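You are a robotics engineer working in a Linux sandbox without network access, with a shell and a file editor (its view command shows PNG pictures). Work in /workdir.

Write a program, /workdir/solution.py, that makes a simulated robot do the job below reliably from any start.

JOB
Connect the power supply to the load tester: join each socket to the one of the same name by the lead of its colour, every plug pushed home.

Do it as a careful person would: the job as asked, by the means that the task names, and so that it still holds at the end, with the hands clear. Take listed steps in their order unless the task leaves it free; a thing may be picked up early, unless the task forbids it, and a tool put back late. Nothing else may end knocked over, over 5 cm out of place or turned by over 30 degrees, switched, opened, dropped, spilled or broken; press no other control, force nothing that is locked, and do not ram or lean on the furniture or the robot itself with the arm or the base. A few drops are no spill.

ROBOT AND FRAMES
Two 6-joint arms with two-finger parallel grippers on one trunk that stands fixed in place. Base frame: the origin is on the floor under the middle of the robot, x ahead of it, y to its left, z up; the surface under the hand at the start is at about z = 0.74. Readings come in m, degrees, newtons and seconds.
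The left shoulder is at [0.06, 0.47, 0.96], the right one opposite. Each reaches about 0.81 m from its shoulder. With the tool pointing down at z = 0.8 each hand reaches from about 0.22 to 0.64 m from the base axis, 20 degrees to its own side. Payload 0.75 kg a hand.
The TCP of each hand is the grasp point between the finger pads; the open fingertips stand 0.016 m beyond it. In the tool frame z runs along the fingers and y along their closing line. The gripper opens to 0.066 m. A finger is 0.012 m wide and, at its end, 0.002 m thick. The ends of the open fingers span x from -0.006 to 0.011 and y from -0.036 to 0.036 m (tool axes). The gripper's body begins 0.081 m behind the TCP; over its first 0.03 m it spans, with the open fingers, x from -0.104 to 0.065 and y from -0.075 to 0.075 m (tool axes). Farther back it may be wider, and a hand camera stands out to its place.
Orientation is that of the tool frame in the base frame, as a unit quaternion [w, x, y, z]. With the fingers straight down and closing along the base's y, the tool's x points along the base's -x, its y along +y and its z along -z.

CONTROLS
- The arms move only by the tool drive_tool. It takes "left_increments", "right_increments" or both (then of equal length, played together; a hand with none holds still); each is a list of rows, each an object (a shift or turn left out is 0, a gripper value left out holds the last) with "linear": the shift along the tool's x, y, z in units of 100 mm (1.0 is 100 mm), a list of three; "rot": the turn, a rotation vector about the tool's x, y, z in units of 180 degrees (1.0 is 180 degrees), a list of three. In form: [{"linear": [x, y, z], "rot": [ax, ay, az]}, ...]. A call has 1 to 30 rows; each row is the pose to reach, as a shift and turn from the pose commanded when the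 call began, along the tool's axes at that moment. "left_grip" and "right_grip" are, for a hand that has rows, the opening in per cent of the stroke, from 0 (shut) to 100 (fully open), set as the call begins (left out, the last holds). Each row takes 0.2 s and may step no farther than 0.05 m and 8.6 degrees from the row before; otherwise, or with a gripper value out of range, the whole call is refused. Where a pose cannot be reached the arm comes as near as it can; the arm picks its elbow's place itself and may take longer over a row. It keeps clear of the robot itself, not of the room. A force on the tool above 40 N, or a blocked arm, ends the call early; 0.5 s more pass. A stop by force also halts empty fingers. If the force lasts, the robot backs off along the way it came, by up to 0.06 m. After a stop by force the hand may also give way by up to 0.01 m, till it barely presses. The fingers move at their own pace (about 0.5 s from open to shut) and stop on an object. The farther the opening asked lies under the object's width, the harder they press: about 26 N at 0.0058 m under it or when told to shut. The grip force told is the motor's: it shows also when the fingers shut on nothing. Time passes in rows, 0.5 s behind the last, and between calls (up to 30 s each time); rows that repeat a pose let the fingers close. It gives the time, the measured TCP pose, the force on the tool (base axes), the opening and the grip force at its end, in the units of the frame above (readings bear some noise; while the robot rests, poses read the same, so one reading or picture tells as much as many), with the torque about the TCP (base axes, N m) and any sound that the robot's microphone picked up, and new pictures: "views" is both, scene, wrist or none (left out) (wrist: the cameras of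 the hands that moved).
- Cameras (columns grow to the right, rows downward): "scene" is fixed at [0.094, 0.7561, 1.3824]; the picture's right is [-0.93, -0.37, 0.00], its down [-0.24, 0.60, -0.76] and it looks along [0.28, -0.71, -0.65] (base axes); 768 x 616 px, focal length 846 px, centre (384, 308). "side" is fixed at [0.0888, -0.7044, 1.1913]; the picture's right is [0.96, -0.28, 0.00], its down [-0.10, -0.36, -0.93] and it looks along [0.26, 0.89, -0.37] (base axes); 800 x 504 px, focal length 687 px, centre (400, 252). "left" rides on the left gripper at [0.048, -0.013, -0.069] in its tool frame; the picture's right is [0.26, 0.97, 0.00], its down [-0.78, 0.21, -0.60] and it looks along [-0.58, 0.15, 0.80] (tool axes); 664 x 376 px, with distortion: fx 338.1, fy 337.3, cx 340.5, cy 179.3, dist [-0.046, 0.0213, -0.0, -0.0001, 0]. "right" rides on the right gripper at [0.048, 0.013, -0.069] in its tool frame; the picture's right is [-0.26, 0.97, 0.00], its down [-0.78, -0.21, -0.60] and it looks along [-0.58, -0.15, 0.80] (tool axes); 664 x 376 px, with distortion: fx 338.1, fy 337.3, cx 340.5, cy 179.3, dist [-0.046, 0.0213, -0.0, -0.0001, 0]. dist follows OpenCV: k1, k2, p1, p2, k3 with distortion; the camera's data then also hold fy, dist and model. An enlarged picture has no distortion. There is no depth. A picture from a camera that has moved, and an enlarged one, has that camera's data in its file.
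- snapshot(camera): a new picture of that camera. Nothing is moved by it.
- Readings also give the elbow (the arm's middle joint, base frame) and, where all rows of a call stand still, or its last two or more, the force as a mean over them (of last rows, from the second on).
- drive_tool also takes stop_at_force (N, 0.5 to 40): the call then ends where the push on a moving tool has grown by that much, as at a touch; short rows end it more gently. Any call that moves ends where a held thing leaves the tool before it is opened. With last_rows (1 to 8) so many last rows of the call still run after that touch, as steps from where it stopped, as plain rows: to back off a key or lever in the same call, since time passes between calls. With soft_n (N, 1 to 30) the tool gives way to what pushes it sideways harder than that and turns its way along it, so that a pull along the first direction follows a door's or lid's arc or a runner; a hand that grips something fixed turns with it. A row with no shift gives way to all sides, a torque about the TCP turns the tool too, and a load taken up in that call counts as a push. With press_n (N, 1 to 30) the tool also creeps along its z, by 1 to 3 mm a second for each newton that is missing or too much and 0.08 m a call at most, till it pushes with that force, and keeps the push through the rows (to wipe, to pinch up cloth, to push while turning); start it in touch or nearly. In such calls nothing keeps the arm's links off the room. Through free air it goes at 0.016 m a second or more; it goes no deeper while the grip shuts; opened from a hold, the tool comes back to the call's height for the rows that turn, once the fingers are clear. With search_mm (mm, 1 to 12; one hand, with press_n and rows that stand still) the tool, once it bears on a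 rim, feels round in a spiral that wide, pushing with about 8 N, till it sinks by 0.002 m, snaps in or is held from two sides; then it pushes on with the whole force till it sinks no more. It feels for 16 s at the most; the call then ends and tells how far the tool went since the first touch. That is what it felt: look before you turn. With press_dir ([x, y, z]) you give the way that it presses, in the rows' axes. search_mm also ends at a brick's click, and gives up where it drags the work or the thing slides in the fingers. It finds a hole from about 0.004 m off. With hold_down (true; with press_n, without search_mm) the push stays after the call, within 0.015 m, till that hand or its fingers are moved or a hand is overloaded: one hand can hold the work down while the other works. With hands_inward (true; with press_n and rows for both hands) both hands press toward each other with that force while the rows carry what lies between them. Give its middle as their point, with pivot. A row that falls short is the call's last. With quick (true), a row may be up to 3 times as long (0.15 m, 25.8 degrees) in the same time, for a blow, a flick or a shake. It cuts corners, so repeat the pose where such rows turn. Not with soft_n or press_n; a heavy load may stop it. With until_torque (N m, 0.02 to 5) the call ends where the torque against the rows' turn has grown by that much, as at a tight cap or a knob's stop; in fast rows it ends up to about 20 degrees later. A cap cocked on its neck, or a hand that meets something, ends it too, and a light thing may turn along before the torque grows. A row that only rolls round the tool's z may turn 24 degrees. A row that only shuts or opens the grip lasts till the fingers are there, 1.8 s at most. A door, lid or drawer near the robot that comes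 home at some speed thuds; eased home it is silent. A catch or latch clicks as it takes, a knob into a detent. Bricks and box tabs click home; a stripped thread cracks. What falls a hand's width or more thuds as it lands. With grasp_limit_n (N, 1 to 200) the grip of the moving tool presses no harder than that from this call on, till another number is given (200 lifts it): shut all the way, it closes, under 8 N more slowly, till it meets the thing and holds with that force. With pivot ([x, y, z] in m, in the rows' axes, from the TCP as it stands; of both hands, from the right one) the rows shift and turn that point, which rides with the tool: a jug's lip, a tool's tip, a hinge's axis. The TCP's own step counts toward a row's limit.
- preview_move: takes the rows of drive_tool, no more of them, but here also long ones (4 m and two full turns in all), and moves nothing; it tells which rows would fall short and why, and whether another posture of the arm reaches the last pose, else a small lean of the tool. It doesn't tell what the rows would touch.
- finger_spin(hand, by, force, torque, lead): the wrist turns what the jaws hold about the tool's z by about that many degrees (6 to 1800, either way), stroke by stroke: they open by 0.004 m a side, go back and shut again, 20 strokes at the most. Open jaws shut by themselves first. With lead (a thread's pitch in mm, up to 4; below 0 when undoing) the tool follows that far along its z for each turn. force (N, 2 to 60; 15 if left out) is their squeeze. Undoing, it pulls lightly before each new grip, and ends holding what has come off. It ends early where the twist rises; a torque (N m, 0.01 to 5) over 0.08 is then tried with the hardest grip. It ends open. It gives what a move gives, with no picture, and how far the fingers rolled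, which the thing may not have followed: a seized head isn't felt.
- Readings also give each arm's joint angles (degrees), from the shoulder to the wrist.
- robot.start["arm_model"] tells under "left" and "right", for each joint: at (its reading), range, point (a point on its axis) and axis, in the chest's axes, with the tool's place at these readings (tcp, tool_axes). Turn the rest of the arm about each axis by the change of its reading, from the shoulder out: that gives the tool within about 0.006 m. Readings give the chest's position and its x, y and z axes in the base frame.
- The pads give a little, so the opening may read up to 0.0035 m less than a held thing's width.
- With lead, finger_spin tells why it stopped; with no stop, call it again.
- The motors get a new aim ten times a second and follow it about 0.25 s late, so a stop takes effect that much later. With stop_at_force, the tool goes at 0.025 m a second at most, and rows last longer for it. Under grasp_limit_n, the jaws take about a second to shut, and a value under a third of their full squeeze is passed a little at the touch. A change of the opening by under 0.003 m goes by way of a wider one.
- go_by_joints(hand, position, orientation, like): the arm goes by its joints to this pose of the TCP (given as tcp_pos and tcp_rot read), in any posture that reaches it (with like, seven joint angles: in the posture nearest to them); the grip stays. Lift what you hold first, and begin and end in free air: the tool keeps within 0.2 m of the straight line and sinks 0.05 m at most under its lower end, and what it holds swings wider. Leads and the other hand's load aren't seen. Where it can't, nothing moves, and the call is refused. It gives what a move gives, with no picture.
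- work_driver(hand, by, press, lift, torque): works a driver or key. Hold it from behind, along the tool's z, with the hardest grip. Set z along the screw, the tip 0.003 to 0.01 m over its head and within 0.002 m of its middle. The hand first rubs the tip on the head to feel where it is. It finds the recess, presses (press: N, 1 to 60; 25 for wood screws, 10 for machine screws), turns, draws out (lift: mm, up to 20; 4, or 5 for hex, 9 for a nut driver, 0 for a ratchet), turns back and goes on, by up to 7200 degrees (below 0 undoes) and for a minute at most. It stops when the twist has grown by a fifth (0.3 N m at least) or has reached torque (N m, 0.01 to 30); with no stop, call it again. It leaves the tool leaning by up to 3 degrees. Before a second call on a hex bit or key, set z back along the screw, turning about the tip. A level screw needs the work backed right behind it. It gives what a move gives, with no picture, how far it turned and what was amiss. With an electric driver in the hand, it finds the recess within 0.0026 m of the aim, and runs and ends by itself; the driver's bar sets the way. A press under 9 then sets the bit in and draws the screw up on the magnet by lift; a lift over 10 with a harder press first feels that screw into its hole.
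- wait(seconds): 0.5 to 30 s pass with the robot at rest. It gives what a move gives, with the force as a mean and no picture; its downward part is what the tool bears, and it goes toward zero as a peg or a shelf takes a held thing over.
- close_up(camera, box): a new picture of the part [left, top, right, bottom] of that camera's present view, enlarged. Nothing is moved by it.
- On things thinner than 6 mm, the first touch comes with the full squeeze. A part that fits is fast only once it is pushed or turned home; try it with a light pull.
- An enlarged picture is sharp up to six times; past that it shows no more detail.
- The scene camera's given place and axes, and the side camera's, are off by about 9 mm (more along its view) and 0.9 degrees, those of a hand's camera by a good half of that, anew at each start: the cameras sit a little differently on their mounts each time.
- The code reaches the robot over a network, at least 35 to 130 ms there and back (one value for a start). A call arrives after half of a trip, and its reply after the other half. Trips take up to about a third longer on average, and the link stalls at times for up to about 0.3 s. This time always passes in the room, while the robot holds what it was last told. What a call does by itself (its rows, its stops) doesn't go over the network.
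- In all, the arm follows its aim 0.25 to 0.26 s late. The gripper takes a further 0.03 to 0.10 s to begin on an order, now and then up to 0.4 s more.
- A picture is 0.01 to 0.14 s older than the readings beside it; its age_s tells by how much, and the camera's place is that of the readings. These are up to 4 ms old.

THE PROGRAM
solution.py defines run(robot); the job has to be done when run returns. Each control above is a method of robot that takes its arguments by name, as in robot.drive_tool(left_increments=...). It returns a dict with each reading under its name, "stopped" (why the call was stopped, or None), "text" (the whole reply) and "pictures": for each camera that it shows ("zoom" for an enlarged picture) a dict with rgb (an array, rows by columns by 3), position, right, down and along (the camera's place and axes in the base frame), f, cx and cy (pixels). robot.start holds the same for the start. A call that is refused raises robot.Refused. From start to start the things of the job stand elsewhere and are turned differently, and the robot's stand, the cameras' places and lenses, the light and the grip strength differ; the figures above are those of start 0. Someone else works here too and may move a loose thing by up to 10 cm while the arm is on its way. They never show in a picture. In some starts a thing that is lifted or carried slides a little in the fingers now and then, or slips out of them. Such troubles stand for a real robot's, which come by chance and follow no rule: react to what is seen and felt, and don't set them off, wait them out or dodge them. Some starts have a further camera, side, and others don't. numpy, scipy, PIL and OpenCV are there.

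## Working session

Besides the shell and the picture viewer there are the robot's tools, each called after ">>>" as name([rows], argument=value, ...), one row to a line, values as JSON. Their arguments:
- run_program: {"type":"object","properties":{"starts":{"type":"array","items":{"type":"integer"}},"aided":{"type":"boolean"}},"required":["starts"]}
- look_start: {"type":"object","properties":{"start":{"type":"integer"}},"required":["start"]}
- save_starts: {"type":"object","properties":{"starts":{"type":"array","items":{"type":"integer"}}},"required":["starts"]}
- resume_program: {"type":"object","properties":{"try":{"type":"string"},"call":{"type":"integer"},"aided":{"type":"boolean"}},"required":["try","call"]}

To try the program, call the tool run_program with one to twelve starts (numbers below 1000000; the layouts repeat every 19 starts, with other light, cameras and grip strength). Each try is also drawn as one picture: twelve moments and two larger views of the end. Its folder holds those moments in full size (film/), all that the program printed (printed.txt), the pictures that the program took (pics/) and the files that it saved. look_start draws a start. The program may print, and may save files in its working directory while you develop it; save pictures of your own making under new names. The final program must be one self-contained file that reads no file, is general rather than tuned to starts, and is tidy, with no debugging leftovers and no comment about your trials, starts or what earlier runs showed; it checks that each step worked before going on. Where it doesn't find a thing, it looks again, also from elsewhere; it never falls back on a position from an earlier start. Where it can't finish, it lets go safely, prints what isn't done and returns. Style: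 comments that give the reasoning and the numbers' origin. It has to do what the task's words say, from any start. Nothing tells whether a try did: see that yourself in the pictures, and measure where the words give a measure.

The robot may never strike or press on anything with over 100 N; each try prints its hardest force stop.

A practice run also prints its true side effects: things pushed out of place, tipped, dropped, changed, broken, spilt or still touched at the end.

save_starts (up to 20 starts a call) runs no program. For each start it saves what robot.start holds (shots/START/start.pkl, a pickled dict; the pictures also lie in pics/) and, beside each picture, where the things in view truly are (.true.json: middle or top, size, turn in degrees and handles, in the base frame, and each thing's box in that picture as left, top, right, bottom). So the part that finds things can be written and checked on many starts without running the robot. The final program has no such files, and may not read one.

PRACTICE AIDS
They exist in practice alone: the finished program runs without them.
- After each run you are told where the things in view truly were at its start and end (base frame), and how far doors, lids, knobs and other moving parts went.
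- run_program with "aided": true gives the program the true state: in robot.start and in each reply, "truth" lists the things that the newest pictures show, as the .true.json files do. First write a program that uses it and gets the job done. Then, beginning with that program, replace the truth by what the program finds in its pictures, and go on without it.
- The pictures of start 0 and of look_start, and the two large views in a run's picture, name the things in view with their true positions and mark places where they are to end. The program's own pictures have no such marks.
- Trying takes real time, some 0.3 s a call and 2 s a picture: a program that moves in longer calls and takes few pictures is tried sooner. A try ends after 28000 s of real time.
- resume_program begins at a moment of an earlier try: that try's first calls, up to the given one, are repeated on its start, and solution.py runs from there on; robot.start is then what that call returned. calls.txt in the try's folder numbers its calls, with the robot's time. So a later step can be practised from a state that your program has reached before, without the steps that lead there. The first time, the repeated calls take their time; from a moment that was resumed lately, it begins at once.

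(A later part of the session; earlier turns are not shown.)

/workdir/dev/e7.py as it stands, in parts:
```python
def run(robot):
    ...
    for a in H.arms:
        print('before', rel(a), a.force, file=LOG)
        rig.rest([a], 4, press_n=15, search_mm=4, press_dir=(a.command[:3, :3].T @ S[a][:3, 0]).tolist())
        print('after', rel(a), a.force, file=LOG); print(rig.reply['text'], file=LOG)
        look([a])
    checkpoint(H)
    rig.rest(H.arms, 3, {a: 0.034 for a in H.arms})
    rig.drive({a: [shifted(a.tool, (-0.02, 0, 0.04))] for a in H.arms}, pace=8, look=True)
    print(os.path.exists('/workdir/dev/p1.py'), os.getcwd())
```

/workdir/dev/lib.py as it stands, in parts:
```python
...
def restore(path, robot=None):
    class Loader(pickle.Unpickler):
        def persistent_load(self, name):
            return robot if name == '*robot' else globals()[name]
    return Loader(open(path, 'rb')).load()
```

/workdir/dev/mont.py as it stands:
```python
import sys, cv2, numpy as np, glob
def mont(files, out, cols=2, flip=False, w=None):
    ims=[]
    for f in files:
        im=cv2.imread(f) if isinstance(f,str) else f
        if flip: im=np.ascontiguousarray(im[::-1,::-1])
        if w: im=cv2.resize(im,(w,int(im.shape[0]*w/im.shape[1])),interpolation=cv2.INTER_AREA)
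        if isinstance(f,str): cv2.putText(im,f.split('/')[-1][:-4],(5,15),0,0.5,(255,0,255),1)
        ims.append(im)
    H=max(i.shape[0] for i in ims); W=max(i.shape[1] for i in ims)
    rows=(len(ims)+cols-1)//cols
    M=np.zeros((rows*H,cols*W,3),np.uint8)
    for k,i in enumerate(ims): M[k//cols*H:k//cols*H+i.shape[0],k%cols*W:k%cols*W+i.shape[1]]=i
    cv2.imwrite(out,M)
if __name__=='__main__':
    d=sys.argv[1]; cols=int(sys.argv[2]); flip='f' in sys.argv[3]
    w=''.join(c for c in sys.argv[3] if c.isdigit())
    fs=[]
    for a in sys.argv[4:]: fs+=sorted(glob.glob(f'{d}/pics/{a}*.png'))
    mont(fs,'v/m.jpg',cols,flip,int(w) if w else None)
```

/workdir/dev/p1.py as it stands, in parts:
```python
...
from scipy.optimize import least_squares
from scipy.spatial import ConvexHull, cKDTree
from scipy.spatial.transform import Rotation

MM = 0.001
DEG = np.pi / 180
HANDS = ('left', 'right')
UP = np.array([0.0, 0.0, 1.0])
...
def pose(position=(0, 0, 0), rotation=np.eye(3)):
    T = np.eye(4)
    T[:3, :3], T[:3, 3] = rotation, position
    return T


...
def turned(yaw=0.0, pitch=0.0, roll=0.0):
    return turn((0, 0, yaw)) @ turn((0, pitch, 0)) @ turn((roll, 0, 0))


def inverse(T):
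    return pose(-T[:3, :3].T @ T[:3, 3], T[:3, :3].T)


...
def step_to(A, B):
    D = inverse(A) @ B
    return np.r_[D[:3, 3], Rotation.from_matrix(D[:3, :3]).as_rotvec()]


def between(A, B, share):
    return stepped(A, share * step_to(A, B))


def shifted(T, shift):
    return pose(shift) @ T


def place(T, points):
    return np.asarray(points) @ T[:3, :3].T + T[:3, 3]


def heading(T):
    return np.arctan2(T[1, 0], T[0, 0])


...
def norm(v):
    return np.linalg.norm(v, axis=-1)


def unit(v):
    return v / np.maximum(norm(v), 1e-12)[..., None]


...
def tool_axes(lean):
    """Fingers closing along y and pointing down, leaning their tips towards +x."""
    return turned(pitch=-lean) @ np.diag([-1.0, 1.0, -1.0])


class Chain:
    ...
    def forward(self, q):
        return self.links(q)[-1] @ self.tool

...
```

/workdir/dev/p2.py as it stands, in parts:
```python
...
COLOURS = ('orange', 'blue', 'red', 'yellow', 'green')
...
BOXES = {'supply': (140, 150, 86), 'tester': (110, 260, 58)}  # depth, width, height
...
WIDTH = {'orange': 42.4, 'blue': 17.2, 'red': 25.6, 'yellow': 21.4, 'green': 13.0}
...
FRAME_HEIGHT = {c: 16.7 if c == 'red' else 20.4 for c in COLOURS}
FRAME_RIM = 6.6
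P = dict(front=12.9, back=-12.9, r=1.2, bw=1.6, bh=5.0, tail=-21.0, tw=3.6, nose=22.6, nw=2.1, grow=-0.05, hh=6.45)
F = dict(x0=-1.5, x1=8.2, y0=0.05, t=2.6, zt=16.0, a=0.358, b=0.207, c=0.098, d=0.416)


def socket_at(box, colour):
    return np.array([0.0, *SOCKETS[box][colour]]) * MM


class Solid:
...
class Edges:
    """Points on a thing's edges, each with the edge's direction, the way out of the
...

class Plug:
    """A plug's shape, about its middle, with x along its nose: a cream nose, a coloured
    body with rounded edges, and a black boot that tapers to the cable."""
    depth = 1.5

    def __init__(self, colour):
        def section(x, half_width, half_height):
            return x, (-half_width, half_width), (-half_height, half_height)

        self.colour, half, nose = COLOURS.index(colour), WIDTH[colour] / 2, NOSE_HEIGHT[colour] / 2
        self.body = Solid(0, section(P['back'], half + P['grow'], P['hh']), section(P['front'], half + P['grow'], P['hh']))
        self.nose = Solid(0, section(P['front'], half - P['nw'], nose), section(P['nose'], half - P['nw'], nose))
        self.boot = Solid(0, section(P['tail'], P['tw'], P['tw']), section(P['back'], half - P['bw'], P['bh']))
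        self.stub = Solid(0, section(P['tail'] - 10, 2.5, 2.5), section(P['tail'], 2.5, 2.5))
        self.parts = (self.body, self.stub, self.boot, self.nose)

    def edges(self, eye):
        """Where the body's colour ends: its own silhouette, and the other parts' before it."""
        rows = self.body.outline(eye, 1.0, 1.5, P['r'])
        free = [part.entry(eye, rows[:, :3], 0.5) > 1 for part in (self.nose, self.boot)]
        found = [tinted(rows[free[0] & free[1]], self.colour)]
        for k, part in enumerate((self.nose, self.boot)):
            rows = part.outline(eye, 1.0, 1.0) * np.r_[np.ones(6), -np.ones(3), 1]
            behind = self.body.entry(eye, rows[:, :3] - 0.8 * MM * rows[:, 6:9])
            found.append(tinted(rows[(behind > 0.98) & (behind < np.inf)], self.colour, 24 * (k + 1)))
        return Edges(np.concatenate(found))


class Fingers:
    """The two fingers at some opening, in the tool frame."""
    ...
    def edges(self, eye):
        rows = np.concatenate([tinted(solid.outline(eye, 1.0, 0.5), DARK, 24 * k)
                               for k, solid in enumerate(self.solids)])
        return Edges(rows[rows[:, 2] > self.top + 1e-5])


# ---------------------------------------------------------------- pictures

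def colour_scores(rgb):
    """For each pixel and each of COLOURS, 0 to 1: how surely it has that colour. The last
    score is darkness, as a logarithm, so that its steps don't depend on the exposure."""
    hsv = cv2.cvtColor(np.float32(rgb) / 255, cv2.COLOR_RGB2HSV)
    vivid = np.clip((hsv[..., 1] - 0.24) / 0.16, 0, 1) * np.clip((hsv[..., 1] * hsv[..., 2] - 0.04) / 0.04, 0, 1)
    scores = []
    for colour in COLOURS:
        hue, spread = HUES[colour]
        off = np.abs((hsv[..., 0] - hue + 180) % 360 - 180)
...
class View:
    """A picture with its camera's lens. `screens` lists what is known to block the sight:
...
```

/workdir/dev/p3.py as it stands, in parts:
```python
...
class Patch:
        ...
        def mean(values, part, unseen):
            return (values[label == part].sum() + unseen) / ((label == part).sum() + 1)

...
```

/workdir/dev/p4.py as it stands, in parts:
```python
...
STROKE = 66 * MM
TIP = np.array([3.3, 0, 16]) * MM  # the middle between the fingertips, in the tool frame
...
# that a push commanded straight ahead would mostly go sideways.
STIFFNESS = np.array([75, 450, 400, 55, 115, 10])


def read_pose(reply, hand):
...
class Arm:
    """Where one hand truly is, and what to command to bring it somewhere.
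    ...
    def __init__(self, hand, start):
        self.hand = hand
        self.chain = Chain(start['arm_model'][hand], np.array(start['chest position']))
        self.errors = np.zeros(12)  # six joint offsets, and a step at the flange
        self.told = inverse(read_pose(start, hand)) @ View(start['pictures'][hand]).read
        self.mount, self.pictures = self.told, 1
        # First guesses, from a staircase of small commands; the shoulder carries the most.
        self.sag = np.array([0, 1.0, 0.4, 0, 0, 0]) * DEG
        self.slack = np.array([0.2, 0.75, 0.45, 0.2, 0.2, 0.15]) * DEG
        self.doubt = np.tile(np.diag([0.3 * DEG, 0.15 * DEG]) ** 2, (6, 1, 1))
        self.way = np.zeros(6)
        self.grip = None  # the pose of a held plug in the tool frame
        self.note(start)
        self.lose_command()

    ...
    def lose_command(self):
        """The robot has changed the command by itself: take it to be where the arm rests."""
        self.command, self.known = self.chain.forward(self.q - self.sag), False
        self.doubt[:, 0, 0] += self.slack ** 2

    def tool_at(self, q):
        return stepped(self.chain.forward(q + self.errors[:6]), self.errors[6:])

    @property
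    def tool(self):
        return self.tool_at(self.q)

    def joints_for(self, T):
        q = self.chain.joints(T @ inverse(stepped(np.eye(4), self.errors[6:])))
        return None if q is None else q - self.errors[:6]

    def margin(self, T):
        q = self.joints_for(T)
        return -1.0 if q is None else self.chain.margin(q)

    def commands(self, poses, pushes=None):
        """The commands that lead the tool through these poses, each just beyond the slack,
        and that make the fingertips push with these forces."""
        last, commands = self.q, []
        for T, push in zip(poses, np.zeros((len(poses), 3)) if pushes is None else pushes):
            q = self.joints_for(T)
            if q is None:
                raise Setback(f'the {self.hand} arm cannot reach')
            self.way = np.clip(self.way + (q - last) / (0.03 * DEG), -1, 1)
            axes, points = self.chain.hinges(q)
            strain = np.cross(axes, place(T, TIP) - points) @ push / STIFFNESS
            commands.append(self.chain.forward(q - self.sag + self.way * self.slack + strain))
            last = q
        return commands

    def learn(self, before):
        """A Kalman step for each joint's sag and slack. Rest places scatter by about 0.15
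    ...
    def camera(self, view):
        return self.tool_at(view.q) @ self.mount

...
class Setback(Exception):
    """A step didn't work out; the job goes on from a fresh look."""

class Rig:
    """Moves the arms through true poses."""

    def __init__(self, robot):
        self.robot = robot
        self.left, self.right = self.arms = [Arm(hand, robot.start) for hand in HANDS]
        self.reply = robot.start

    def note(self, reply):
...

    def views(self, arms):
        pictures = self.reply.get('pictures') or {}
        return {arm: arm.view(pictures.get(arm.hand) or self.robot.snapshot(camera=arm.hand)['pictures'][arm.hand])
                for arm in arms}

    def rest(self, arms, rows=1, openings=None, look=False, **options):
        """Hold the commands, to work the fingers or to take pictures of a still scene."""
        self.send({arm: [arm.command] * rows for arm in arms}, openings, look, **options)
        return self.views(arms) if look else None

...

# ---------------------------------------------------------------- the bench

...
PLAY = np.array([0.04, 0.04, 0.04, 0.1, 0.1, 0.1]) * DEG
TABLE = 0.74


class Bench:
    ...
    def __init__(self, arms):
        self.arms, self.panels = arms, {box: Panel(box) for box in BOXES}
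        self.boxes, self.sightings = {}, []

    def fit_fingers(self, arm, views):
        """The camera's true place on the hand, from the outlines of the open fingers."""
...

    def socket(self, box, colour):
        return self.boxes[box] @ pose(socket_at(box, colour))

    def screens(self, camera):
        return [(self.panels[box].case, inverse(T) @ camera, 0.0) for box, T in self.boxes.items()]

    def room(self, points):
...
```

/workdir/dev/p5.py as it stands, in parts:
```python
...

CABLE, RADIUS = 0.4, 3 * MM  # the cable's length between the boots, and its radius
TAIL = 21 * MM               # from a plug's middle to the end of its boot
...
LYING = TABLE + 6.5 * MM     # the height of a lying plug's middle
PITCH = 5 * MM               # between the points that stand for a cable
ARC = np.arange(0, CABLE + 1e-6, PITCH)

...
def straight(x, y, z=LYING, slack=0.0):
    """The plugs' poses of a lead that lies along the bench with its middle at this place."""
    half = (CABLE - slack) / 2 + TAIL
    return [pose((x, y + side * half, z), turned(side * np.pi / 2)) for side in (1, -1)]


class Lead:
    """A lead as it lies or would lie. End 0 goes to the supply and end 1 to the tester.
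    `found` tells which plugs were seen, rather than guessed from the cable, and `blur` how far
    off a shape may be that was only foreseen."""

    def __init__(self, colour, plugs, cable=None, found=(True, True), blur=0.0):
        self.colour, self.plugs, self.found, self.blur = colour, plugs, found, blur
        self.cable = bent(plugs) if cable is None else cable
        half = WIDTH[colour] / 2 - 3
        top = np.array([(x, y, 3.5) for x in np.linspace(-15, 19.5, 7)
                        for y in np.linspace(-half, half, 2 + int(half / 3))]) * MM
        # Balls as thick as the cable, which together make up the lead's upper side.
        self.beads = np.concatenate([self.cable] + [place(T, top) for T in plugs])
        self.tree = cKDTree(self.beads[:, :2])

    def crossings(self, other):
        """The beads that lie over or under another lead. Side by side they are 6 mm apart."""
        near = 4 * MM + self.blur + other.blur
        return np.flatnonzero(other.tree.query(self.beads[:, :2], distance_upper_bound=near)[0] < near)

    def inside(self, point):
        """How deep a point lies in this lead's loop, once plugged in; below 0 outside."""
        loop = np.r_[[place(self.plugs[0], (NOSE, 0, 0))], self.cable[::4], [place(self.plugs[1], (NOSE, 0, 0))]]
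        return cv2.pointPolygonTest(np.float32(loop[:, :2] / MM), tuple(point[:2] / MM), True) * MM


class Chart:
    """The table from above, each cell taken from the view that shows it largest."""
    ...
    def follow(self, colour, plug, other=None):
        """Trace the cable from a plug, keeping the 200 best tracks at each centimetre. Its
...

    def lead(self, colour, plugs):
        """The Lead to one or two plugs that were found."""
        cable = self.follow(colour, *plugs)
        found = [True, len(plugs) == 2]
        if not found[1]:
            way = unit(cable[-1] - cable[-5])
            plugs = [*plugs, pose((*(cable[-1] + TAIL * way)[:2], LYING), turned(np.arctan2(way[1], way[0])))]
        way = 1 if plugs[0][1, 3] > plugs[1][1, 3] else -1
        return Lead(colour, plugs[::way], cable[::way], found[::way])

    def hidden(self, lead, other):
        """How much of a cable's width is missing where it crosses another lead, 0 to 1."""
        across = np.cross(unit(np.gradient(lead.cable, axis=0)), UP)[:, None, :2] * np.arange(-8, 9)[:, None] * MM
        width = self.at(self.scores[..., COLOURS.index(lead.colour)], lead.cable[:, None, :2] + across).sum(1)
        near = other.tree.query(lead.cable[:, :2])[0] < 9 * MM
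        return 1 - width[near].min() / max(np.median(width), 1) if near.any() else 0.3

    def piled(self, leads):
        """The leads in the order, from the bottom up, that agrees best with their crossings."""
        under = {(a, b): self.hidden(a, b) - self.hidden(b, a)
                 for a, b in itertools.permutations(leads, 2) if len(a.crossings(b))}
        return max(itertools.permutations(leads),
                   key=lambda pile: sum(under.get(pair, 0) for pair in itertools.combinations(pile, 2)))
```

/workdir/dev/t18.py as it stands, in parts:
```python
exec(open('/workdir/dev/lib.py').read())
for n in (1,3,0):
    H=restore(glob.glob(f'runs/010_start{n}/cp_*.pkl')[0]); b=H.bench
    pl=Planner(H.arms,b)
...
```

```bash
cd /workdir; cp dev/p4.py dev/old_p4.py; cp dev/p6.py dev/old_p6.py; python3 - <<'E'
s=open('dev/p2.py').read()
s=s.replace("""        return Edges(rows[rows[:, 2] > self.top + 1e-5])
""","""        return Edges(rows[rows[:, 2] > self.top + 1e-5])


@functools.lru_cache(None)
def hand_points(opening):
    \"\"\"Points on the outside of the fingers, the rail and both camera mounts, in the tool frame.\"\"\"
    fingers = Fingers(opening, 65).solids
    points = [(1 - k) * solid.corners[:4] + k * solid.corners[4:] for solid in fingers for k in np.linspace(0, 1, 7)]
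    rail = itertools.product((-22, 22), np.linspace(-75, 75, 16), [-72])
    front = itertools.product(np.linspace(-104, -30, 5), (-22, 22), [-81])
    rear = itertools.product((40, 65), (-25, 25), (-57, -81))
    return np.concatenate(points + [np.array([*rail, *front, *rear]) * MM])
""")
s=s.replace("""FRAME_RIM = 6.6
""","""FRAME_RIM = 6.6
# The same in metres.
TABLE = 0.74
CABLE, RADIUS = 0.4, 3 * MM  # the cable's length between the boots, and its radius
TAIL = 21 * MM               # from a plug's middle to the end of its boot
NOSE = 22.6 * MM             # from a plug's middle to the end of its nose
HOME = 12.9 * MM             # from a plug's middle to the panel, when it is home
LYING = TABLE + 6.5 * MM     # the height of a lying plug's middle
""")
open('dev/p2.py','w').write(s)

s=open('dev/p5.py').read()
a=s.index("CABLE, RADIUS ="); b=s.index("PITCH =")
s=s[:a]+s[b:]
s=s.replace("PITCH = 5 * MM               # between the points that stand for a cable\nARC = np.arange(0, CABLE + 1e-6, PITCH)","ARC = np.linspace(0, CABLE, 81)  # a cable is kept as points 5 mm apart")
s=s.replace('''class Lead:
''','''def lifted(plugs, height, slack):
    """The plugs raised, and drawn back towards each other so that the cable doesn't pull."""
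    return [shifted(T, height * UP) @ pose((-slack / 2, 0, 0)) for T in plugs]


class Lead:
''')
a=s.index("    def lead(self, colour, plugs):"); b=s.index("    def hidden(")
s=s[:a]+'''    def lead(self, colour, plugs, end=None):
        """The Lead to one or two plugs. `end` tells which the first one is; else it goes by
        their places, as the supply stands on the left."""
        cable = self.follow(colour, *plugs)
        found = [True, len(plugs) == 2]
        if not found[1]:
            way = unit(cable[-1] - cable[-5])
            plugs = [*plugs, pose((*(cable[-1] + TAIL * way)[:2], LYING), turned(np.arctan2(way[1], way[0])))]
        way = 1 - 2 * int(plugs[0][1, 3] < plugs[1][1, 3] if end is None else end)
        return Lead(colour, plugs[::way], cable[::way], found[::way])

'''+s[b:]
open('dev/p5.py','w').write(s)

s=open('dev/p4.py').read()
s=s.replace("""        self.grip = None  # the pose of a held plug in the tool frame
""","""        self.hold = None  # the Hold that it has on a lead
""")
s=s.replace('''    def commands(self, poses, pushes=None):''','''    def nearest(self, T):
        """The pose itself or, if it lies too far out, the first in reach on the way to the shoulder."""
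        inward = unit((self.chain.shoulder - T[:3, 3]) * (1, 1, 0))
        poses = (shifted(T, far * inward) for far in np.arange(0, 0.08, 2 * MM))
        return next((near for near in poses if self.margin(near) > -0.5 * DEG), T)

    def raised(self, T):
        """The pose high enough for the hand to pass over the boxes and the leads."""
        lowest = place(T, hand_points(STROKE))[:, 2].min()
        return self.nearest(shifted(T, max(TABLE + OVER - lowest, 0) * UP))

    def commands(self, poses, pushes=None):''')
s=s.replace('''STIFFNESS = np.array([75, 450, 400, 55, 115, 10])
''','''STIFFNESS = np.array([75, 450, 400, 55, 115, 10])
OVER = 0.105  # a height that clears the supply, the tallest thing here, by 2 cm
''')
a=s.index("class Rig:"); b=s.index("    def views(self, arms):")
s=s[:a]+'''def subdivided(starts, routes, pace, turning):
    """Each arm's route in equally many rows of at most `pace` mm and `turning` degrees."""
    rows = {arm: [starts[arm]] for arm in routes}
    for leg in range(max(map(len, routes.values()))):
        ends = {arm: (rows[arm][-1], route[min(leg, len(route) - 1)]) for arm, route in routes.items()}
        steps = [step_to(*pair) for pair in ends.values()]
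        count = 1 + int(max(max(norm(s[:3]) / MM / pace, norm(s[3:]) / DEG / turning) for s in steps))
        for arm, pair in ends.items():
            rows[arm] += [between(*pair, k / count) for k in range(1, count + 1)]
    return {arm: poses[1:] for arm, poses in rows.items()}


class Rig:
    """Moves the arms through true poses."""

    def __init__(self, robot):
        self.robot = robot
        self.arms = [Arm(hand, robot.start) for hand in HANDS]
        self.reply, self.snapped = robot.start, False

    def note(self, reply):
        self.reply = reply
        self.snapped |= 'snap' in str(reply.get('heard'))
        for arm in self.arms:
            arm.note(reply)

    def sync(self, arm):
        """Rows count from the commanded pose, which a move by the joints sets outright."""
        if arm.known:
            return
        x, y, z, w = Rotation.from_matrix(arm.command[:3, :3]).as_quat()
        try:
            self.note(self.robot.go_by_joints(hand=arm.hand, position=arm.command[:3, 3].tolist(), orientation=[w, x, y, z]))
            arm.known = not self.reply['stopped']
        except self.robot.Refused:
            pass

    def send(self, commands, openings=None, look=()):
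        """Send commanded poses, 30 rows a call, within the limits of 50 mm and 8.6 degrees a row."""
        commands = subdivided({arm: arm.command for arm in commands}, commands, 48, 8.3)
        total = len(next(iter(commands.values())))
        for first in range(0, total, 30):
            order = {'views': 'wrist' if len(look) == len(commands) and first + 30 >= total else 'none'}
            for arm, poses in commands.items():
                steps = [step_to(arm.command, T) for T in poses[first:first + 30]]
                order[arm.hand + '_increments'] = [
                    {'linear': (s[:3] * 10).tolist(), 'rot': (s[3:] / np.pi).tolist()} for s in steps]
                if openings and arm in openings:
                    order[arm.hand + '_grip'] = float(np.clip(100 * openings[arm] / STROKE, 0, 100))
            try:
                self.note(self.robot.drive_tool(**order))
            except self.robot.Refused as refusal:
                raise Setback(f'a move was refused: {refusal}')
            short = [key for key, value in self.reply.items() if isinstance(value, str) and value.startswith('row ')]
            if self.reply['stopped'] or short:
                for arm in self.arms:
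                    arm.lose_command()
                raise Setback(self.reply['stopped'] or short[0])
            for arm, poses in commands.items():
                arm.command = poses[first:first + 30][-1]

    def drive(self, routes, pace=30, pause=0, openings=None, look=(), touching=False):
        """Take the arms through their lists of poses together, `pace` mm a row, and `pause` rows
        more. Gives new Views from the arms in `look`. `touching` says that something may hold
        an arm back, so that nothing is to be learnt from where it rests."""
        before = {arm: arm.q for arm in routes}
        rows = subdivided({arm: arm.tool for arm in routes}, routes, pace, min(7, pace / 2))
        self.send({arm: arm.commands([arm.nearest(T) for T in poses + poses[-1:] * pause]) for arm, poses in rows.items()},
                  openings, look)
        if not touching:
            for arm in routes:
                arm.learn(before[arm])
        return self.views(look)

    def travel(self, goals, openings=None, look=()):
        """Take empty hands up, across and down. Across they go evenly in their joints, which
        keeps them in reach and turns each wrist the way round that is open to it."""
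        ups = {arm: arm.raised(arm.tool) for arm in goals}
        low = {arm: [T] for arm, T in ups.items() if T[2, 3] > arm.tool[2, 3] + 0.01}
        if low:
            self.drive(low, pace=25)
        for arm in goals:
            self.sync(arm)
        ends = {arm: (arm.q, arm.joints_for(arm.raised(T))) for arm, T in goals.items()}
        if any(q is None for _, q in ends.values()):
            raise Setback('a place is out of reach')
        count = 1 + int(max(np.abs(last - first).max() for first, last in ends.values()) / (4.5 * DEG))
        routes = {arm: [arm.raised(arm.tool_at(q)) for q in np.linspace(*ends[arm], count + 1)[1:]] + [T]
                  for arm, T in goals.items()}
        return self.drive(routes, 36, 1, openings, look)

'''+s[b:]
a=s.index("    def rest(self, arms"); b=s.index("# ---------------------------------------------------------------- the bench")
s=s[:a]+'''    def rest(self, arms, rows=1, openings=None, look=()):
        """Hold the commands, to work the fingers or to take pictures of a still scene."""
        self.send({arm: [arm.command] * rows for arm in arms}, openings, look)
        return self.views(look)

    def settle(self, goals, tolerance):
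        """Correct, twice at most, till the fingertips are within `tolerance` mm of their goals."""
        for _ in range(2):
            off = {arm: [T] for arm, T in goals.items() if norm(place(arm.tool, TIP) - place(T, TIP)) > tolerance * MM}
            if off:
                self.drive(off, pace=6, pause=1)


'''+s[b:]
s=s.replace("TABLE = 0.74\n","")
s=s.replace("""        self.boxes, self.sightings = {}, []
""","""        self.boxes, self.sightings = {}, []
        self.plugged = set()  # (colour, end) of each plug that is home
""")
s=s.replace('''    def socket(self, box, colour):
        return self.boxes[box] @ pose(socket_at(box, colour))

    def screens(self, camera):
        return [(self.panels[box].case, inverse(T) @ camera, 0.0) for box, T in self.boxes.items()]
''','''    def home(self, colour, end, gap=None):
        """A plug's pose in its socket, or with its nose `gap` before it."""
        box = list(BOXES)[end]
        return self.boxes[box] @ pose(socket_at(box, colour) - (HOME if gap is None else NOSE + gap, 0, 0))

    def cases(self, camera):
        """The boxes, as screens of a View."""
        return [(self.panels[box].case, inverse(T) @ camera, 0.0) for box, T in self.boxes.items()]

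    def seated(self, camera, margin, plugs=None):
        """The plugs that are home, as screens of a View."""
        return [(part, inverse(self.home(*plug)) @ camera, margin)
                for plug in (self.plugged if plugs is None else plugs) for part in Plug(plug[0]).parts]
''')
open('dev/p4.py','w').write(s)
s=open('dev/p1.py').read()
s=s.replace("from scipy.spatial import ConvexHull, cKDTree\nfrom scipy.spatial.transform import Rotation\n","from scipy.spatial import cKDTree\nfrom scipy.spatial.transform import Rotation\nfrom scipy.special import ellipe, ellipk\n")
open('dev/p1.py','w').write(s)
s=open('dev/p2.py').read()
s=s.replace("class Plug:\n","@functools.lru_cache(None)\nclass Plug:\n")
open('dev/p2.py','w').write(s)
E
cat > dev/p6.py <<'E'


# ---------------------------------------------------------------- taking hold
# Costs count in units of the bother of moving one lead aside.

HOPELESS = 10.0
# The robot's own deck, as far as its check against itself lets a hand come to it.
DECK_X, DECK_Z = 0.177, 0.834
PLAY_ROOM = 9 * MM  # by which the fingers open wider than what they close on


def stances(leans, rolls, reversals=(0,)):
    """Ways to set the hand on a lead as (cost, lean, orientation), the most natural first."""
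    ways = [(0.08 * ((lean - 22) / 14) ** 2 + 0.012 * abs(roll) + 0.15 * reverse, lean * DEG,
             turned(reverse * np.pi, 0, roll * DEG) @ tool_axes(lean * DEG))
            for lean, roll, reverse in itertools.product(leans, rolls, reversals)]
    return sorted(ways, key=lambda way: way[0])


# To plug in, the fingers' front must clear the panel and the rear camera the table.
TO_PLUG = stances((12, 18, 24, 30, 35), (0, -6, 6))
TO_SHIFT = stances((-12, 0, 12, 24, 35), (0, -6, 6), (0, 1))
ON_CABLE = stances((-12, 6, 22), (0, -12, 12, -24, 24, -35, 35), (0, 1))


class Station:
    """A place to hold a lead. T is where the fingertips go, with x towards the nearer plug's
    nose; `plug` is that plug's pose from there, with the cable between them straight."""

    def __init__(self, lead, end, T, plug, width, cost):
        self.colour, self.end, self.T, self.plug = lead.colour, end, T, pose(np.array(plug) * MM)
        self.width, self.on_plug, self.cost = width, width > 2 * RADIUS, cost

    @functools.lru_cache(None)
    def crowding(self, other):
        """The cost of another lead's nearness. The fingers thicken upwards by 0.42 mm a mm."""
        beads = place(inverse(self.T), other.beads)
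        over = beads[:, 2] + RADIUS
        out = np.abs(beads[:, :2]) - (6 * MM, (self.width + PLAY_ROOM) / 2 + 2.6 * MM)
        beside = norm(np.maximum(out, 0)) + np.minimum(out.max(1), 0) - RADIUS - 0.42 * np.maximum(over, 0)
        room = np.where(over > -1.5 * MM, beside, 1.0).min() - other.blur
        return 2.5 * np.clip((2 * MM - room) / (7 * MM), 0, 1) ** 2


@functools.lru_cache(None)
def stations(lead, end):
    """Low on the plug's rear half, which alone is firm enough to plug in; high on it, above
    any cable alongside; and on the cable, with the tips right down at the table."""
    found = [Station(lead, end, lead.plugs[end] @ pose((-2 * MM, 0, up * MM)), (2, 0, -up), WIDTH[lead.colour] * MM,
                     cost if lead.found[end] else HOPELESS) for up, cost in ((-2, 0.0), (1.6, 0.4))]
    cable = lead.cable[::1 - 2 * end]
    for k in range(3, 24, 4):
        way = cable[k - 2] - cable[k + 2]
        T = pose((*cable[k, :2], TABLE), turned(np.arctan2(way[1], way[0])))
        found.append(Station(lead, end, T, ((TAIL + ARC[k]) / MM, 0, 6.5), 2 * RADIUS, 0.1 + 3 * ARC[k]))
    return found


class Hold:
    """One arm's way of holding one end of a lead."""

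    def __init__(self, arm, station, lean, R):
        self.arm, self.station, self.colour, self.end = arm, station, station.colour, station.end
        self.T, self.hand = station.T, pose(-R @ TIP, R)
        # Closing on a plug takes the roll out: it lies flat against the fingers.
        if station.on_plug:
            R = turned(heading(pose(rotation=R)) + np.pi) @ tool_axes(lean)
        self.grip = inverse(pose(-R @ TIP, R)) @ station.plug  # the plug's pose in the tool frame
        self.opening = station.width + PLAY_ROOM

    def backed(self, distance):
        """The tool's pose, drawn back along the fingers from the grasp."""
        return self.T @ self.hand @ pose((0, 0, -distance))

    def carrying(self, plug):
        """The tool's pose that has the plug at this pose."""
        return plug @ inverse(self.grip)

    @property
    def plug(self):
        return self.arm.tool @ self.grip


def cramp(arm, bench, T, opening):
    """The cost of a tool pose for being near a joint's end, a box or the robot's deck."""
    q = arm.joints_for(T)
    margin = -1 if q is None else arm.chain.margin(q)
    if margin < 1 * DEG:
        return HOPELESS
    points = hand_points(round(opening, 3))
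    room = min(bench.room(place(T, points)), (place(T, points)[:, 2] - TABLE).min() + 14 * MM)
    for tool in (T, arm.chain.forward(q)):
        X = place(tool, points)
        room = min(room, np.maximum(X[:, 0] - DECK_X, X[:, 2] - DECK_Z).min() + 2 * MM)
    if room < 1 * MM:
        return HOPELESS
    return 0.4 * max(1 - margin / (9 * DEG), 0) + max(1 - room / (8 * MM), 0) ** 2


def cheapest(options):
    return min(options, key=lambda option: option[0])


# ---------------------------------------------------------------- the plan

# A plug in the supply's upper row bars the fingers from the two sockets below it.
AFTER = {'orange': (), 'blue': (), 'red': (), 'yellow': ('orange', 'blue'), 'green': ('blue', 'red')}


class Planner:
    """Chooses the next lead to plug in, or to lay aside so that the others can be. A pile is a
    tuple of loose Leads from the bottom up; loops are the Leads that are plugged in."""

    def __init__(self, arms, bench):
        self.arms, self.bench = arms, bench
        self.loops = {colour: Lead(colour, [bench.home(colour, end) for end in (0, 1)], blur=4 * MM) for colour in COLOURS}
        self.misses = []                     # (colour, place) of each hold that has failed
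        self.shifts = collections.Counter()  # how often each lead has been laid aside

    @functools.lru_cache(None)
    def hold_at(self, arm, station, firm=False, goal=None):
        """The cheapest (cost, Hold) at a station that also lets the arm bring the plug to where
        the Lead `goal` has it. A firm one will do for plugging in."""
        best = np.inf, None
        for cost, lean, R in TO_PLUG if firm else TO_SHIFT if station.on_plug else ON_CABLE:
            if cost >= best[0]:
                break
            hold = Hold(arm, station, lean, R)
            for T in [hold.backed(0), hold.backed(0.04)] + ([hold.carrying(goal.plugs[station.end])] if goal else []):
                if cost < min(best[0], HOPELESS):
                    cost += cramp(arm, self.bench, T, hold.opening)
            best = cheapest([best, (cost, hold)])
        return best

    def snag(self, station, others):
        """A station's own cost, and what other leads and earlier misses add to it."""
        misses = sum(colour == station.colour and norm(point - station.T[:3, 3]) < 8 * MM for colour, point in self.misses)
        return station.cost + 0.7 * misses + sum(station.crowding(other) for other in others)

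    @functools.lru_cache(None)
    def plugger(self, colour, end):
        """The arm that plugs this end in: its own side's, unless the socket is too far for it."""
        loop = self.loops[colour]
        return min(self.arms, key=lambda arm: 0.7 * (arm is not self.arms[end])
                   + self.hold_at(arm, stations(loop, end)[0], True, loop)[0])

    def firm_hold(self, lead, end, others=()):
        """The (cost, Hold) for plugging an end in, by the arm that has to do so."""
        station = stations(lead, end)[0]
        cost, hold = self.hold_at(self.plugger(lead.colour, end), station, True, self.loops[lead.colour])
        return cost + self.snag(station, others), hold

    def loose_hold(self, lead, end, arm, others=(), goal=None):
        """The cheapest (cost, Hold) that will do to move an end."""
        best = np.inf, None
        for snag, station in sorted(((self.snag(s, others), s) for s in stations(lead, end)), key=lambda item: item[0]):
            if snag < best[0]:
                cost, hold = self.hold_at(arm, station, False, goal)
                best = cheapest([best, (snag + cost, hold)])
        return best

    @functools.lru_cache(None)
    def landings(self, colour, end):
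        """Where a loose end can be laid while the other is plugged in, as (cost, Lead). The springy
        cable stays put only in the shape that a push on its tip alone would give it, Euler's
        elastica, and only if that bends by about a right angle."""
        root, side, length, found = self.bench.home(colour, 1 - end), 1 - 2 * end, CABLE + TAIL, []
        for bend in np.arange(85, 116, 5) * DEG:
            m = np.sin(bend / 2) ** 2
            tip = place(root, (-TAIL - length * (2 * ellipe(m) / ellipk(m) - 1), side * length * 2 * np.sqrt(m) / ellipk(m), 0))
            lead = Lead(colour, [pose((*tip[:2], LYING), turned(side * (np.pi - bend))), root][::side], blur=6 * MM)
            cost = self.firm_hold(lead, end)[0] + min(self.loose_hold(lead, end, self.arms[end])[0], 2.0)
            found.append((cost + 0.2 * ((bend / DEG - 100) / 15) ** 2, lead))
        return found

    def landing(self, colour, end, others):
        """The (cost, Lead) of the landing that other leads hamper least."""
        return cheapest((cost + sum(self.hamper(lead, end, other) for other in others), lead)
                        for cost, lead in self.landings(colour, end))

    @functools.lru_cache(None)
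    def hamper(self, lead, end, other):
        """The cost of laying a plug beside or on another lead. It may stray by a centimetre."""
        gap = other.tree.query(place(lead.plugs[end], [(x, 0, 0) for x in (-TAIL, 0, NOSE)])[:, :2])[0].min()
        return np.clip((WIDTH[lead.colour] / 2 * MM + 22 * MM - gap) / (15 * MM), 0, 1) * 0.8

    @functools.lru_cache(None)
    def hindrance(self, lead, other):
        """What another lead adds to the cost of taking one up: by lying on it (if it does), and
        as a loop that rings a plug in or has to be got clear of."""
        crosses = len(lead.crossings(other)) > 0
        if other is not self.loops[other.colour]:
            return 2.0 * crosses, 0.0
        ringed = sum(np.clip(other.inside(T[:3, 3]) / 0.015 + 1, 0, 1) for T in lead.plugs)
        return 0.0, 3.0 * ringed + 0.1 * crosses

    def burden(self, k, pile, loops):
        return (sum(self.hindrance(pile[k], other)[0] for other in pile[k + 1:])
                + sum(self.hindrance(pile[k], loop)[1] for loop in loops))

    def plug_cost(self, k, pile, loops):
        lead, others, cost = pile[k], pile[:k] + pile[k + 1:] + loops, self.burden(k, pile, loops)
        for end, arm in enumerate(self.arms):
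            if self.plugger(lead.colour, end) is arm:
                cost += self.firm_hold(lead, end, others)[0]
            else:
                cost += self.loose_hold(lead, end, arm, others)[0] + self.landing(lead.colour, end, others)[0]
        return cost

    def shift_cost(self, k, pile, loops):
        """If one end can't be had, the lead is dragged by the other."""
        lead, others = pile[k], pile[:k] + pile[k + 1:] + loops
        costs = sorted(self.loose_hold(lead, end, arm, others)[0] for end, arm in enumerate(self.arms))
        return 1 + 0.5 * self.shifts[lead.colour] + costs[0] + min(costs[1], 3.0) + 0.7 * self.burden(k, pile, loops)

    @functools.lru_cache(None)
    def spots(self, colour):
        """Straight lanes to lay a lead in, as far as they suit it. The table ends about 5 cm
        beyond the tester, so no plug is laid farther than 3 cm beyond it."""
        corner = self.bench.boxes['tester'][1, 3] - BOXES['tester'][1] / 2 * MM
        leads = [Lead(colour, straight(x, corner + beyond + CABLE / 2 + TAIL), blur=3 * MM)
                 for x in np.arange(DECK_X + 0.07, self.bench.wall - 0.06, 0.012) for beyond in (-0.025, 0.005, 0.035, 0.07)]
        cost = {lead: self.plug_cost(0, (lead,), tuple(self.loops[c] for c in AFTER[colour])) for lead in leads}
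        return [lead for lead in leads if cost[lead] < min(cost.values()) + 0.7]

    def uneven(self, spot, others):
        """Laid down, a lead should lie flat, with room for the fingers to let go."""
        return sum(0.3 * sum(stations(spot, end)[0].crowding(other) for end in (0, 1))
                   + 0.1 * any(self.hindrance(spot, other)) for other in others)

    def pluggings(self, pile, loops):
        """Each lead that may be plugged in now, as (cost, lead, the pile and loops then)."""
        plugged = {loop.colour for loop in loops}
        for k, lead in enumerate(pile):
            if plugged.issuperset(AFTER[lead.colour]):
                more = tuple(self.loops[c] for c in COLOURS if c in plugged or c == lead.colour)
                yield self.plug_cost(k, pile, loops), lead, (pile[:k] + pile[k + 1:], more)

    def next_step(self, pile, loops):
        """The first step of the cheapest plan found, as (lead, the spot to lay it in or None to
        plug it in). The five most promising plans are kept at each length."""
        pluggings = functools.lru_cache(None)(lambda state: list(self.pluggings(*state)))

        def outlook(state, caps):
            """The least cost of plugging all in as they lie, none counting more than its cap."""
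            return min((min(cost, caps.get(lead, np.inf)) + outlook(after, caps) for cost, lead, after in pluggings(state)), default=0)

        def shift_costs(pile, loops):
            return {lead: self.shift_cost(k, pile, loops) for k, lead in enumerate(pile) if not lead.blur}

        def hope(state):
            return outlook(state, {lead: cost + 0.4 for lead, cost in shift_costs(*state).items()})

        def steps(pile, loops):
            for cost, lead, after in pluggings((pile, loops)):
                yield cost, (lead, None), after
            caps = {lead: cost + 0.4 for lead, cost in shift_costs(pile, loops).items()}
            for lead, cap in caps.items():
                rest = tuple(other for other in pile if other is not lead)
                shifts = [(cap - 0.4 + self.uneven(spot, rest + loops), (lead, spot), (rest + (spot,), loops))
                          for spot in self.spots(lead.colour)]
                yield from heapq.nsmallest(2, shifts, key=lambda step: step[0] + outlook(step[2], caps))

        beam, best = [(0.0, 0.0, (), (pile, loops))], (np.inf, (None,))
        while beam:
            grown = {}
            for _, spent, plan, state in beam:
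                if not pluggings(state):
                    best = cheapest([best, (spent, plan + (None,))])
                    continue
                for cost, step, after in steps(*state):
                    node = spent + cost + hope(after), spent + cost, plan + (step,), after
                    grown[after] = cheapest([node, grown.get(after, node)])
            beam = heapq.nsmallest(5, (node for node in grown.values() if node[0] < best[0]), key=lambda node: node[0])
        self.last = best  # dev
        return best[1][0]
E
python3 - <<'E'
s=open('/workdir/dev/p4.py').read()
s=s.replace('''    def home(self, colour, end, gap=None):''','''    @property
    def wall(self):
        """How far ahead the panels stand."""
        return min(T[0, 3] for T in self.boxes.values())

    def home(self, colour, end, gap=None):''')
open('/workdir/dev/p4.py','w').write(s)
E
cat > dev/t17.py <<'E'
exec(open('/workdir/dev/lib.py').read())
import time
class Hands: pass
ims=[]
for n in map(int,sys.argv[1:]):
    H=restore(glob.glob(f'runs/010_start{n}/cp_*.pkl')[0]); b=H.bench; b.plugged=set()
    for v in H.overview: v.screens=v.arm.screens(2.0)+b.cases(v.arm.camera(v))
    t=time.time(); mid=np.mean([T[1,3] for T in b.boxes.values()])
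    ch=Chart(H.overview,(0.14,mid-0.42),(0.46,0.84)); t1=time.time()
    pile=ch.piled([ch.lead(c,H.lying[c]) for c in COLOURS]); t2=time.time()
    pl=Planner(H.arms,b); [pl.spots(c) for c in COLOURS]; t3=time.time(); st=pl.next_step(pile,()); t4=time.time()
    cost,plan=pl.last; plan=plan[:-1]
    p,lo,out=pile,(),[]
    for l,sp in plan:
        k=p.index(l)
        if sp: out.append('%s>%.1f'%(l.colour[0],pl.shift_cost(k,p,lo))); p=p[:k]+p[k+1:]+(sp,)
        else:
            c,_,(p,lo)=[x for x in pl.pluggings(p,lo) if x[1] is l][0]; out.append('%s %.1f'%(l.colour[0],c))
    print(n,'t %.1f %.1f'%(t3-t2,t4-t3),'pile',''.join(l.colour[0] for l in pile),'pluggers',''.join(pl.plugger(c,1).hand[0] for c in COLOURS),'cost %.2f'%cost,', '.join(out), np.array([c for c,_ in pl.landings('orange',1)]))
    im=cv2.resize(np.uint8(ch.rgb)[::-1,::-1,::-1],None,fx=1.5,fy=1.5); h,w=im.shape[:2]
    px=lambda p:np.int32(np.c_[w-((p[:,1]-ch.corner[1])/ch.CELL+0.5)*1.5,h-((p[:,0]-ch.corner[0])/ch.CELL+0.5)*1.5]*8)
    C=dict(orange=(0,120,255),blue=(255,60,0),red=(0,0,255),yellow=(0,255,255),green=(0,200,0))
    for l in pile: cv2.polylines(im,[px(l.cable)],False,(255,255,255),1,cv2.LINE_AA,3)
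    for l in pl.loops.values(): cv2.polylines(im,[px(l.cable)],False,C[l.colour],1,cv2.LINE_AA,3)
    for l,s in plan:
        if s:
            cv2.polylines(im,[px(s.cable)],False,C[l.colour],2,cv2.LINE_AA,3)
            for p in px(s.beads[81:]): cv2.circle(im,tuple(map(int,p)),10,C[l.colour],-1,cv2.LINE_AA,3)
    cv2.putText(im,f"{n} {cost:.1f} "+' '.join(l.colour[0]+('>' if s else '') for l,s in plan),(5,15),0,0.55,(0,255,255),1); ims.append(im)
mont(ims,'v/m.jpg',3)
E
export OMP_NUM_THREADS=1 OPENBLAS_NUM_THREADS=1; python3 dev/t17.py 0 1 2 3 4 6  > /tmp/a.txt 2>&1 & python3 dev/t17.py 7 8 9 10 11 12 > /tmp/b.txt 2>&1; wait; cat /tmp/a.txt /tmp/b.txt
```

```text
0 t 6.4 7.0 pile obryg pluggers lrrrr cost 9.21 g>4.2, r 0.0, b>1.2, y>1.6, b 0.0, g 0.2, o 1.7, y 0.2 [10.88  0.68  0.06  0.04  0.06  0.13  0.24]
1 t 5.1 6.4 pile obryg pluggers lrrrr cost 4.50 y>1.1, g>2.6, r 0.0, b 0.0, g 0.0, o 0.1, y 0.4 [0.39 0.2  0.14 0.11 0.14 0.2  0.38]
2 t 4.8 7.8 pile obryg pluggers lrrrr cost 3.64 g>1.2, r 0.0, y>2.0, b 0.0, g 0.0, o 0.3, y 0.0 [0.27 0.16 0.09 0.07 0.09 0.16 0.36]
3 t 5.8 4.7 pile obrgy pluggers rrrrr cost 8.28 b>1.6, y>1.5, r 1.6, g>1.5, b 0.0, o>1.8, g 0.1, o 0.2, y 0.1 [10.72 10.4   0.42  0.16  0.18  0.24  0.36]
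4 t 5.6 7.6 pile obrgy pluggers lrrrr cost 7.21 y>2.0, r 0.0, b>2.8, g>2.0, b 0.0, g 0.1, o 0.2, y 0.0 [0.34 0.19 0.12 0.1  0.12 0.19 0.36]
6 t 2.8 4.1 pile obryg pluggers rrrrr cost 4.84 y>1.1, r>1.6, b 0.1, o>1.5, r 0.1, g 0.3, o 0.0, y 0.1 [10.58  0.34  0.03  0.    0.03  0.09  0.2 ]
7 t 8.6 12.5 pile obyrg pluggers llrlr cost 4.30 r>1.0, b 0.5, g>1.6, o 0.4, y 0.5, r 0.0, g 0.3 [0.35 0.24 0.18 0.15 0.18 0.24 0.36]
8 t 4.8 7.4 pile obryg pluggers lrrrr cost 3.13 g>1.6, b 0.0, y>1.1, r 0.1, g 0.0, o 0.2, y 0.0 [0.39 0.21 0.14 0.12 0.14 0.21 0.37]
9 t 5.4 4.1 pile obryg pluggers rrrrr cost 3.28 b 0.1, y>1.5, r 0.1, g 1.2, o 0.3, y 0.1 [10.61  0.81  0.26  0.18  0.2   0.27  0.38]
10 t 5.4 3.6 pile obryg pluggers rrrrr cost 4.21 o>1.5, y>1.6, r 0.0, b 0.0, g 0.3, o 0.5, y 0.3 [10.74 10.38  0.26  0.21  0.23  0.29  0.41]
11 t 4.8 6.4 pile obyrg pluggers lrrrr cost 4.99 g>1.4, b>1.3, r>1.0, b 0.0, o 0.3, y 0.6, r 0.2, g 0.1 [0.27 0.16 0.1  0.07 0.1  0.16 0.34]
12 t 6.1 8.6 pile obryg pluggers lrrrr cost 5.58 g>1.2, b 0.0, r>1.0, o 0.8, y>2.2, r 0.1, g 0.0, y 0.3 [0.31 0.13 0.06 0.04 0.06 0.14 0.31]
```

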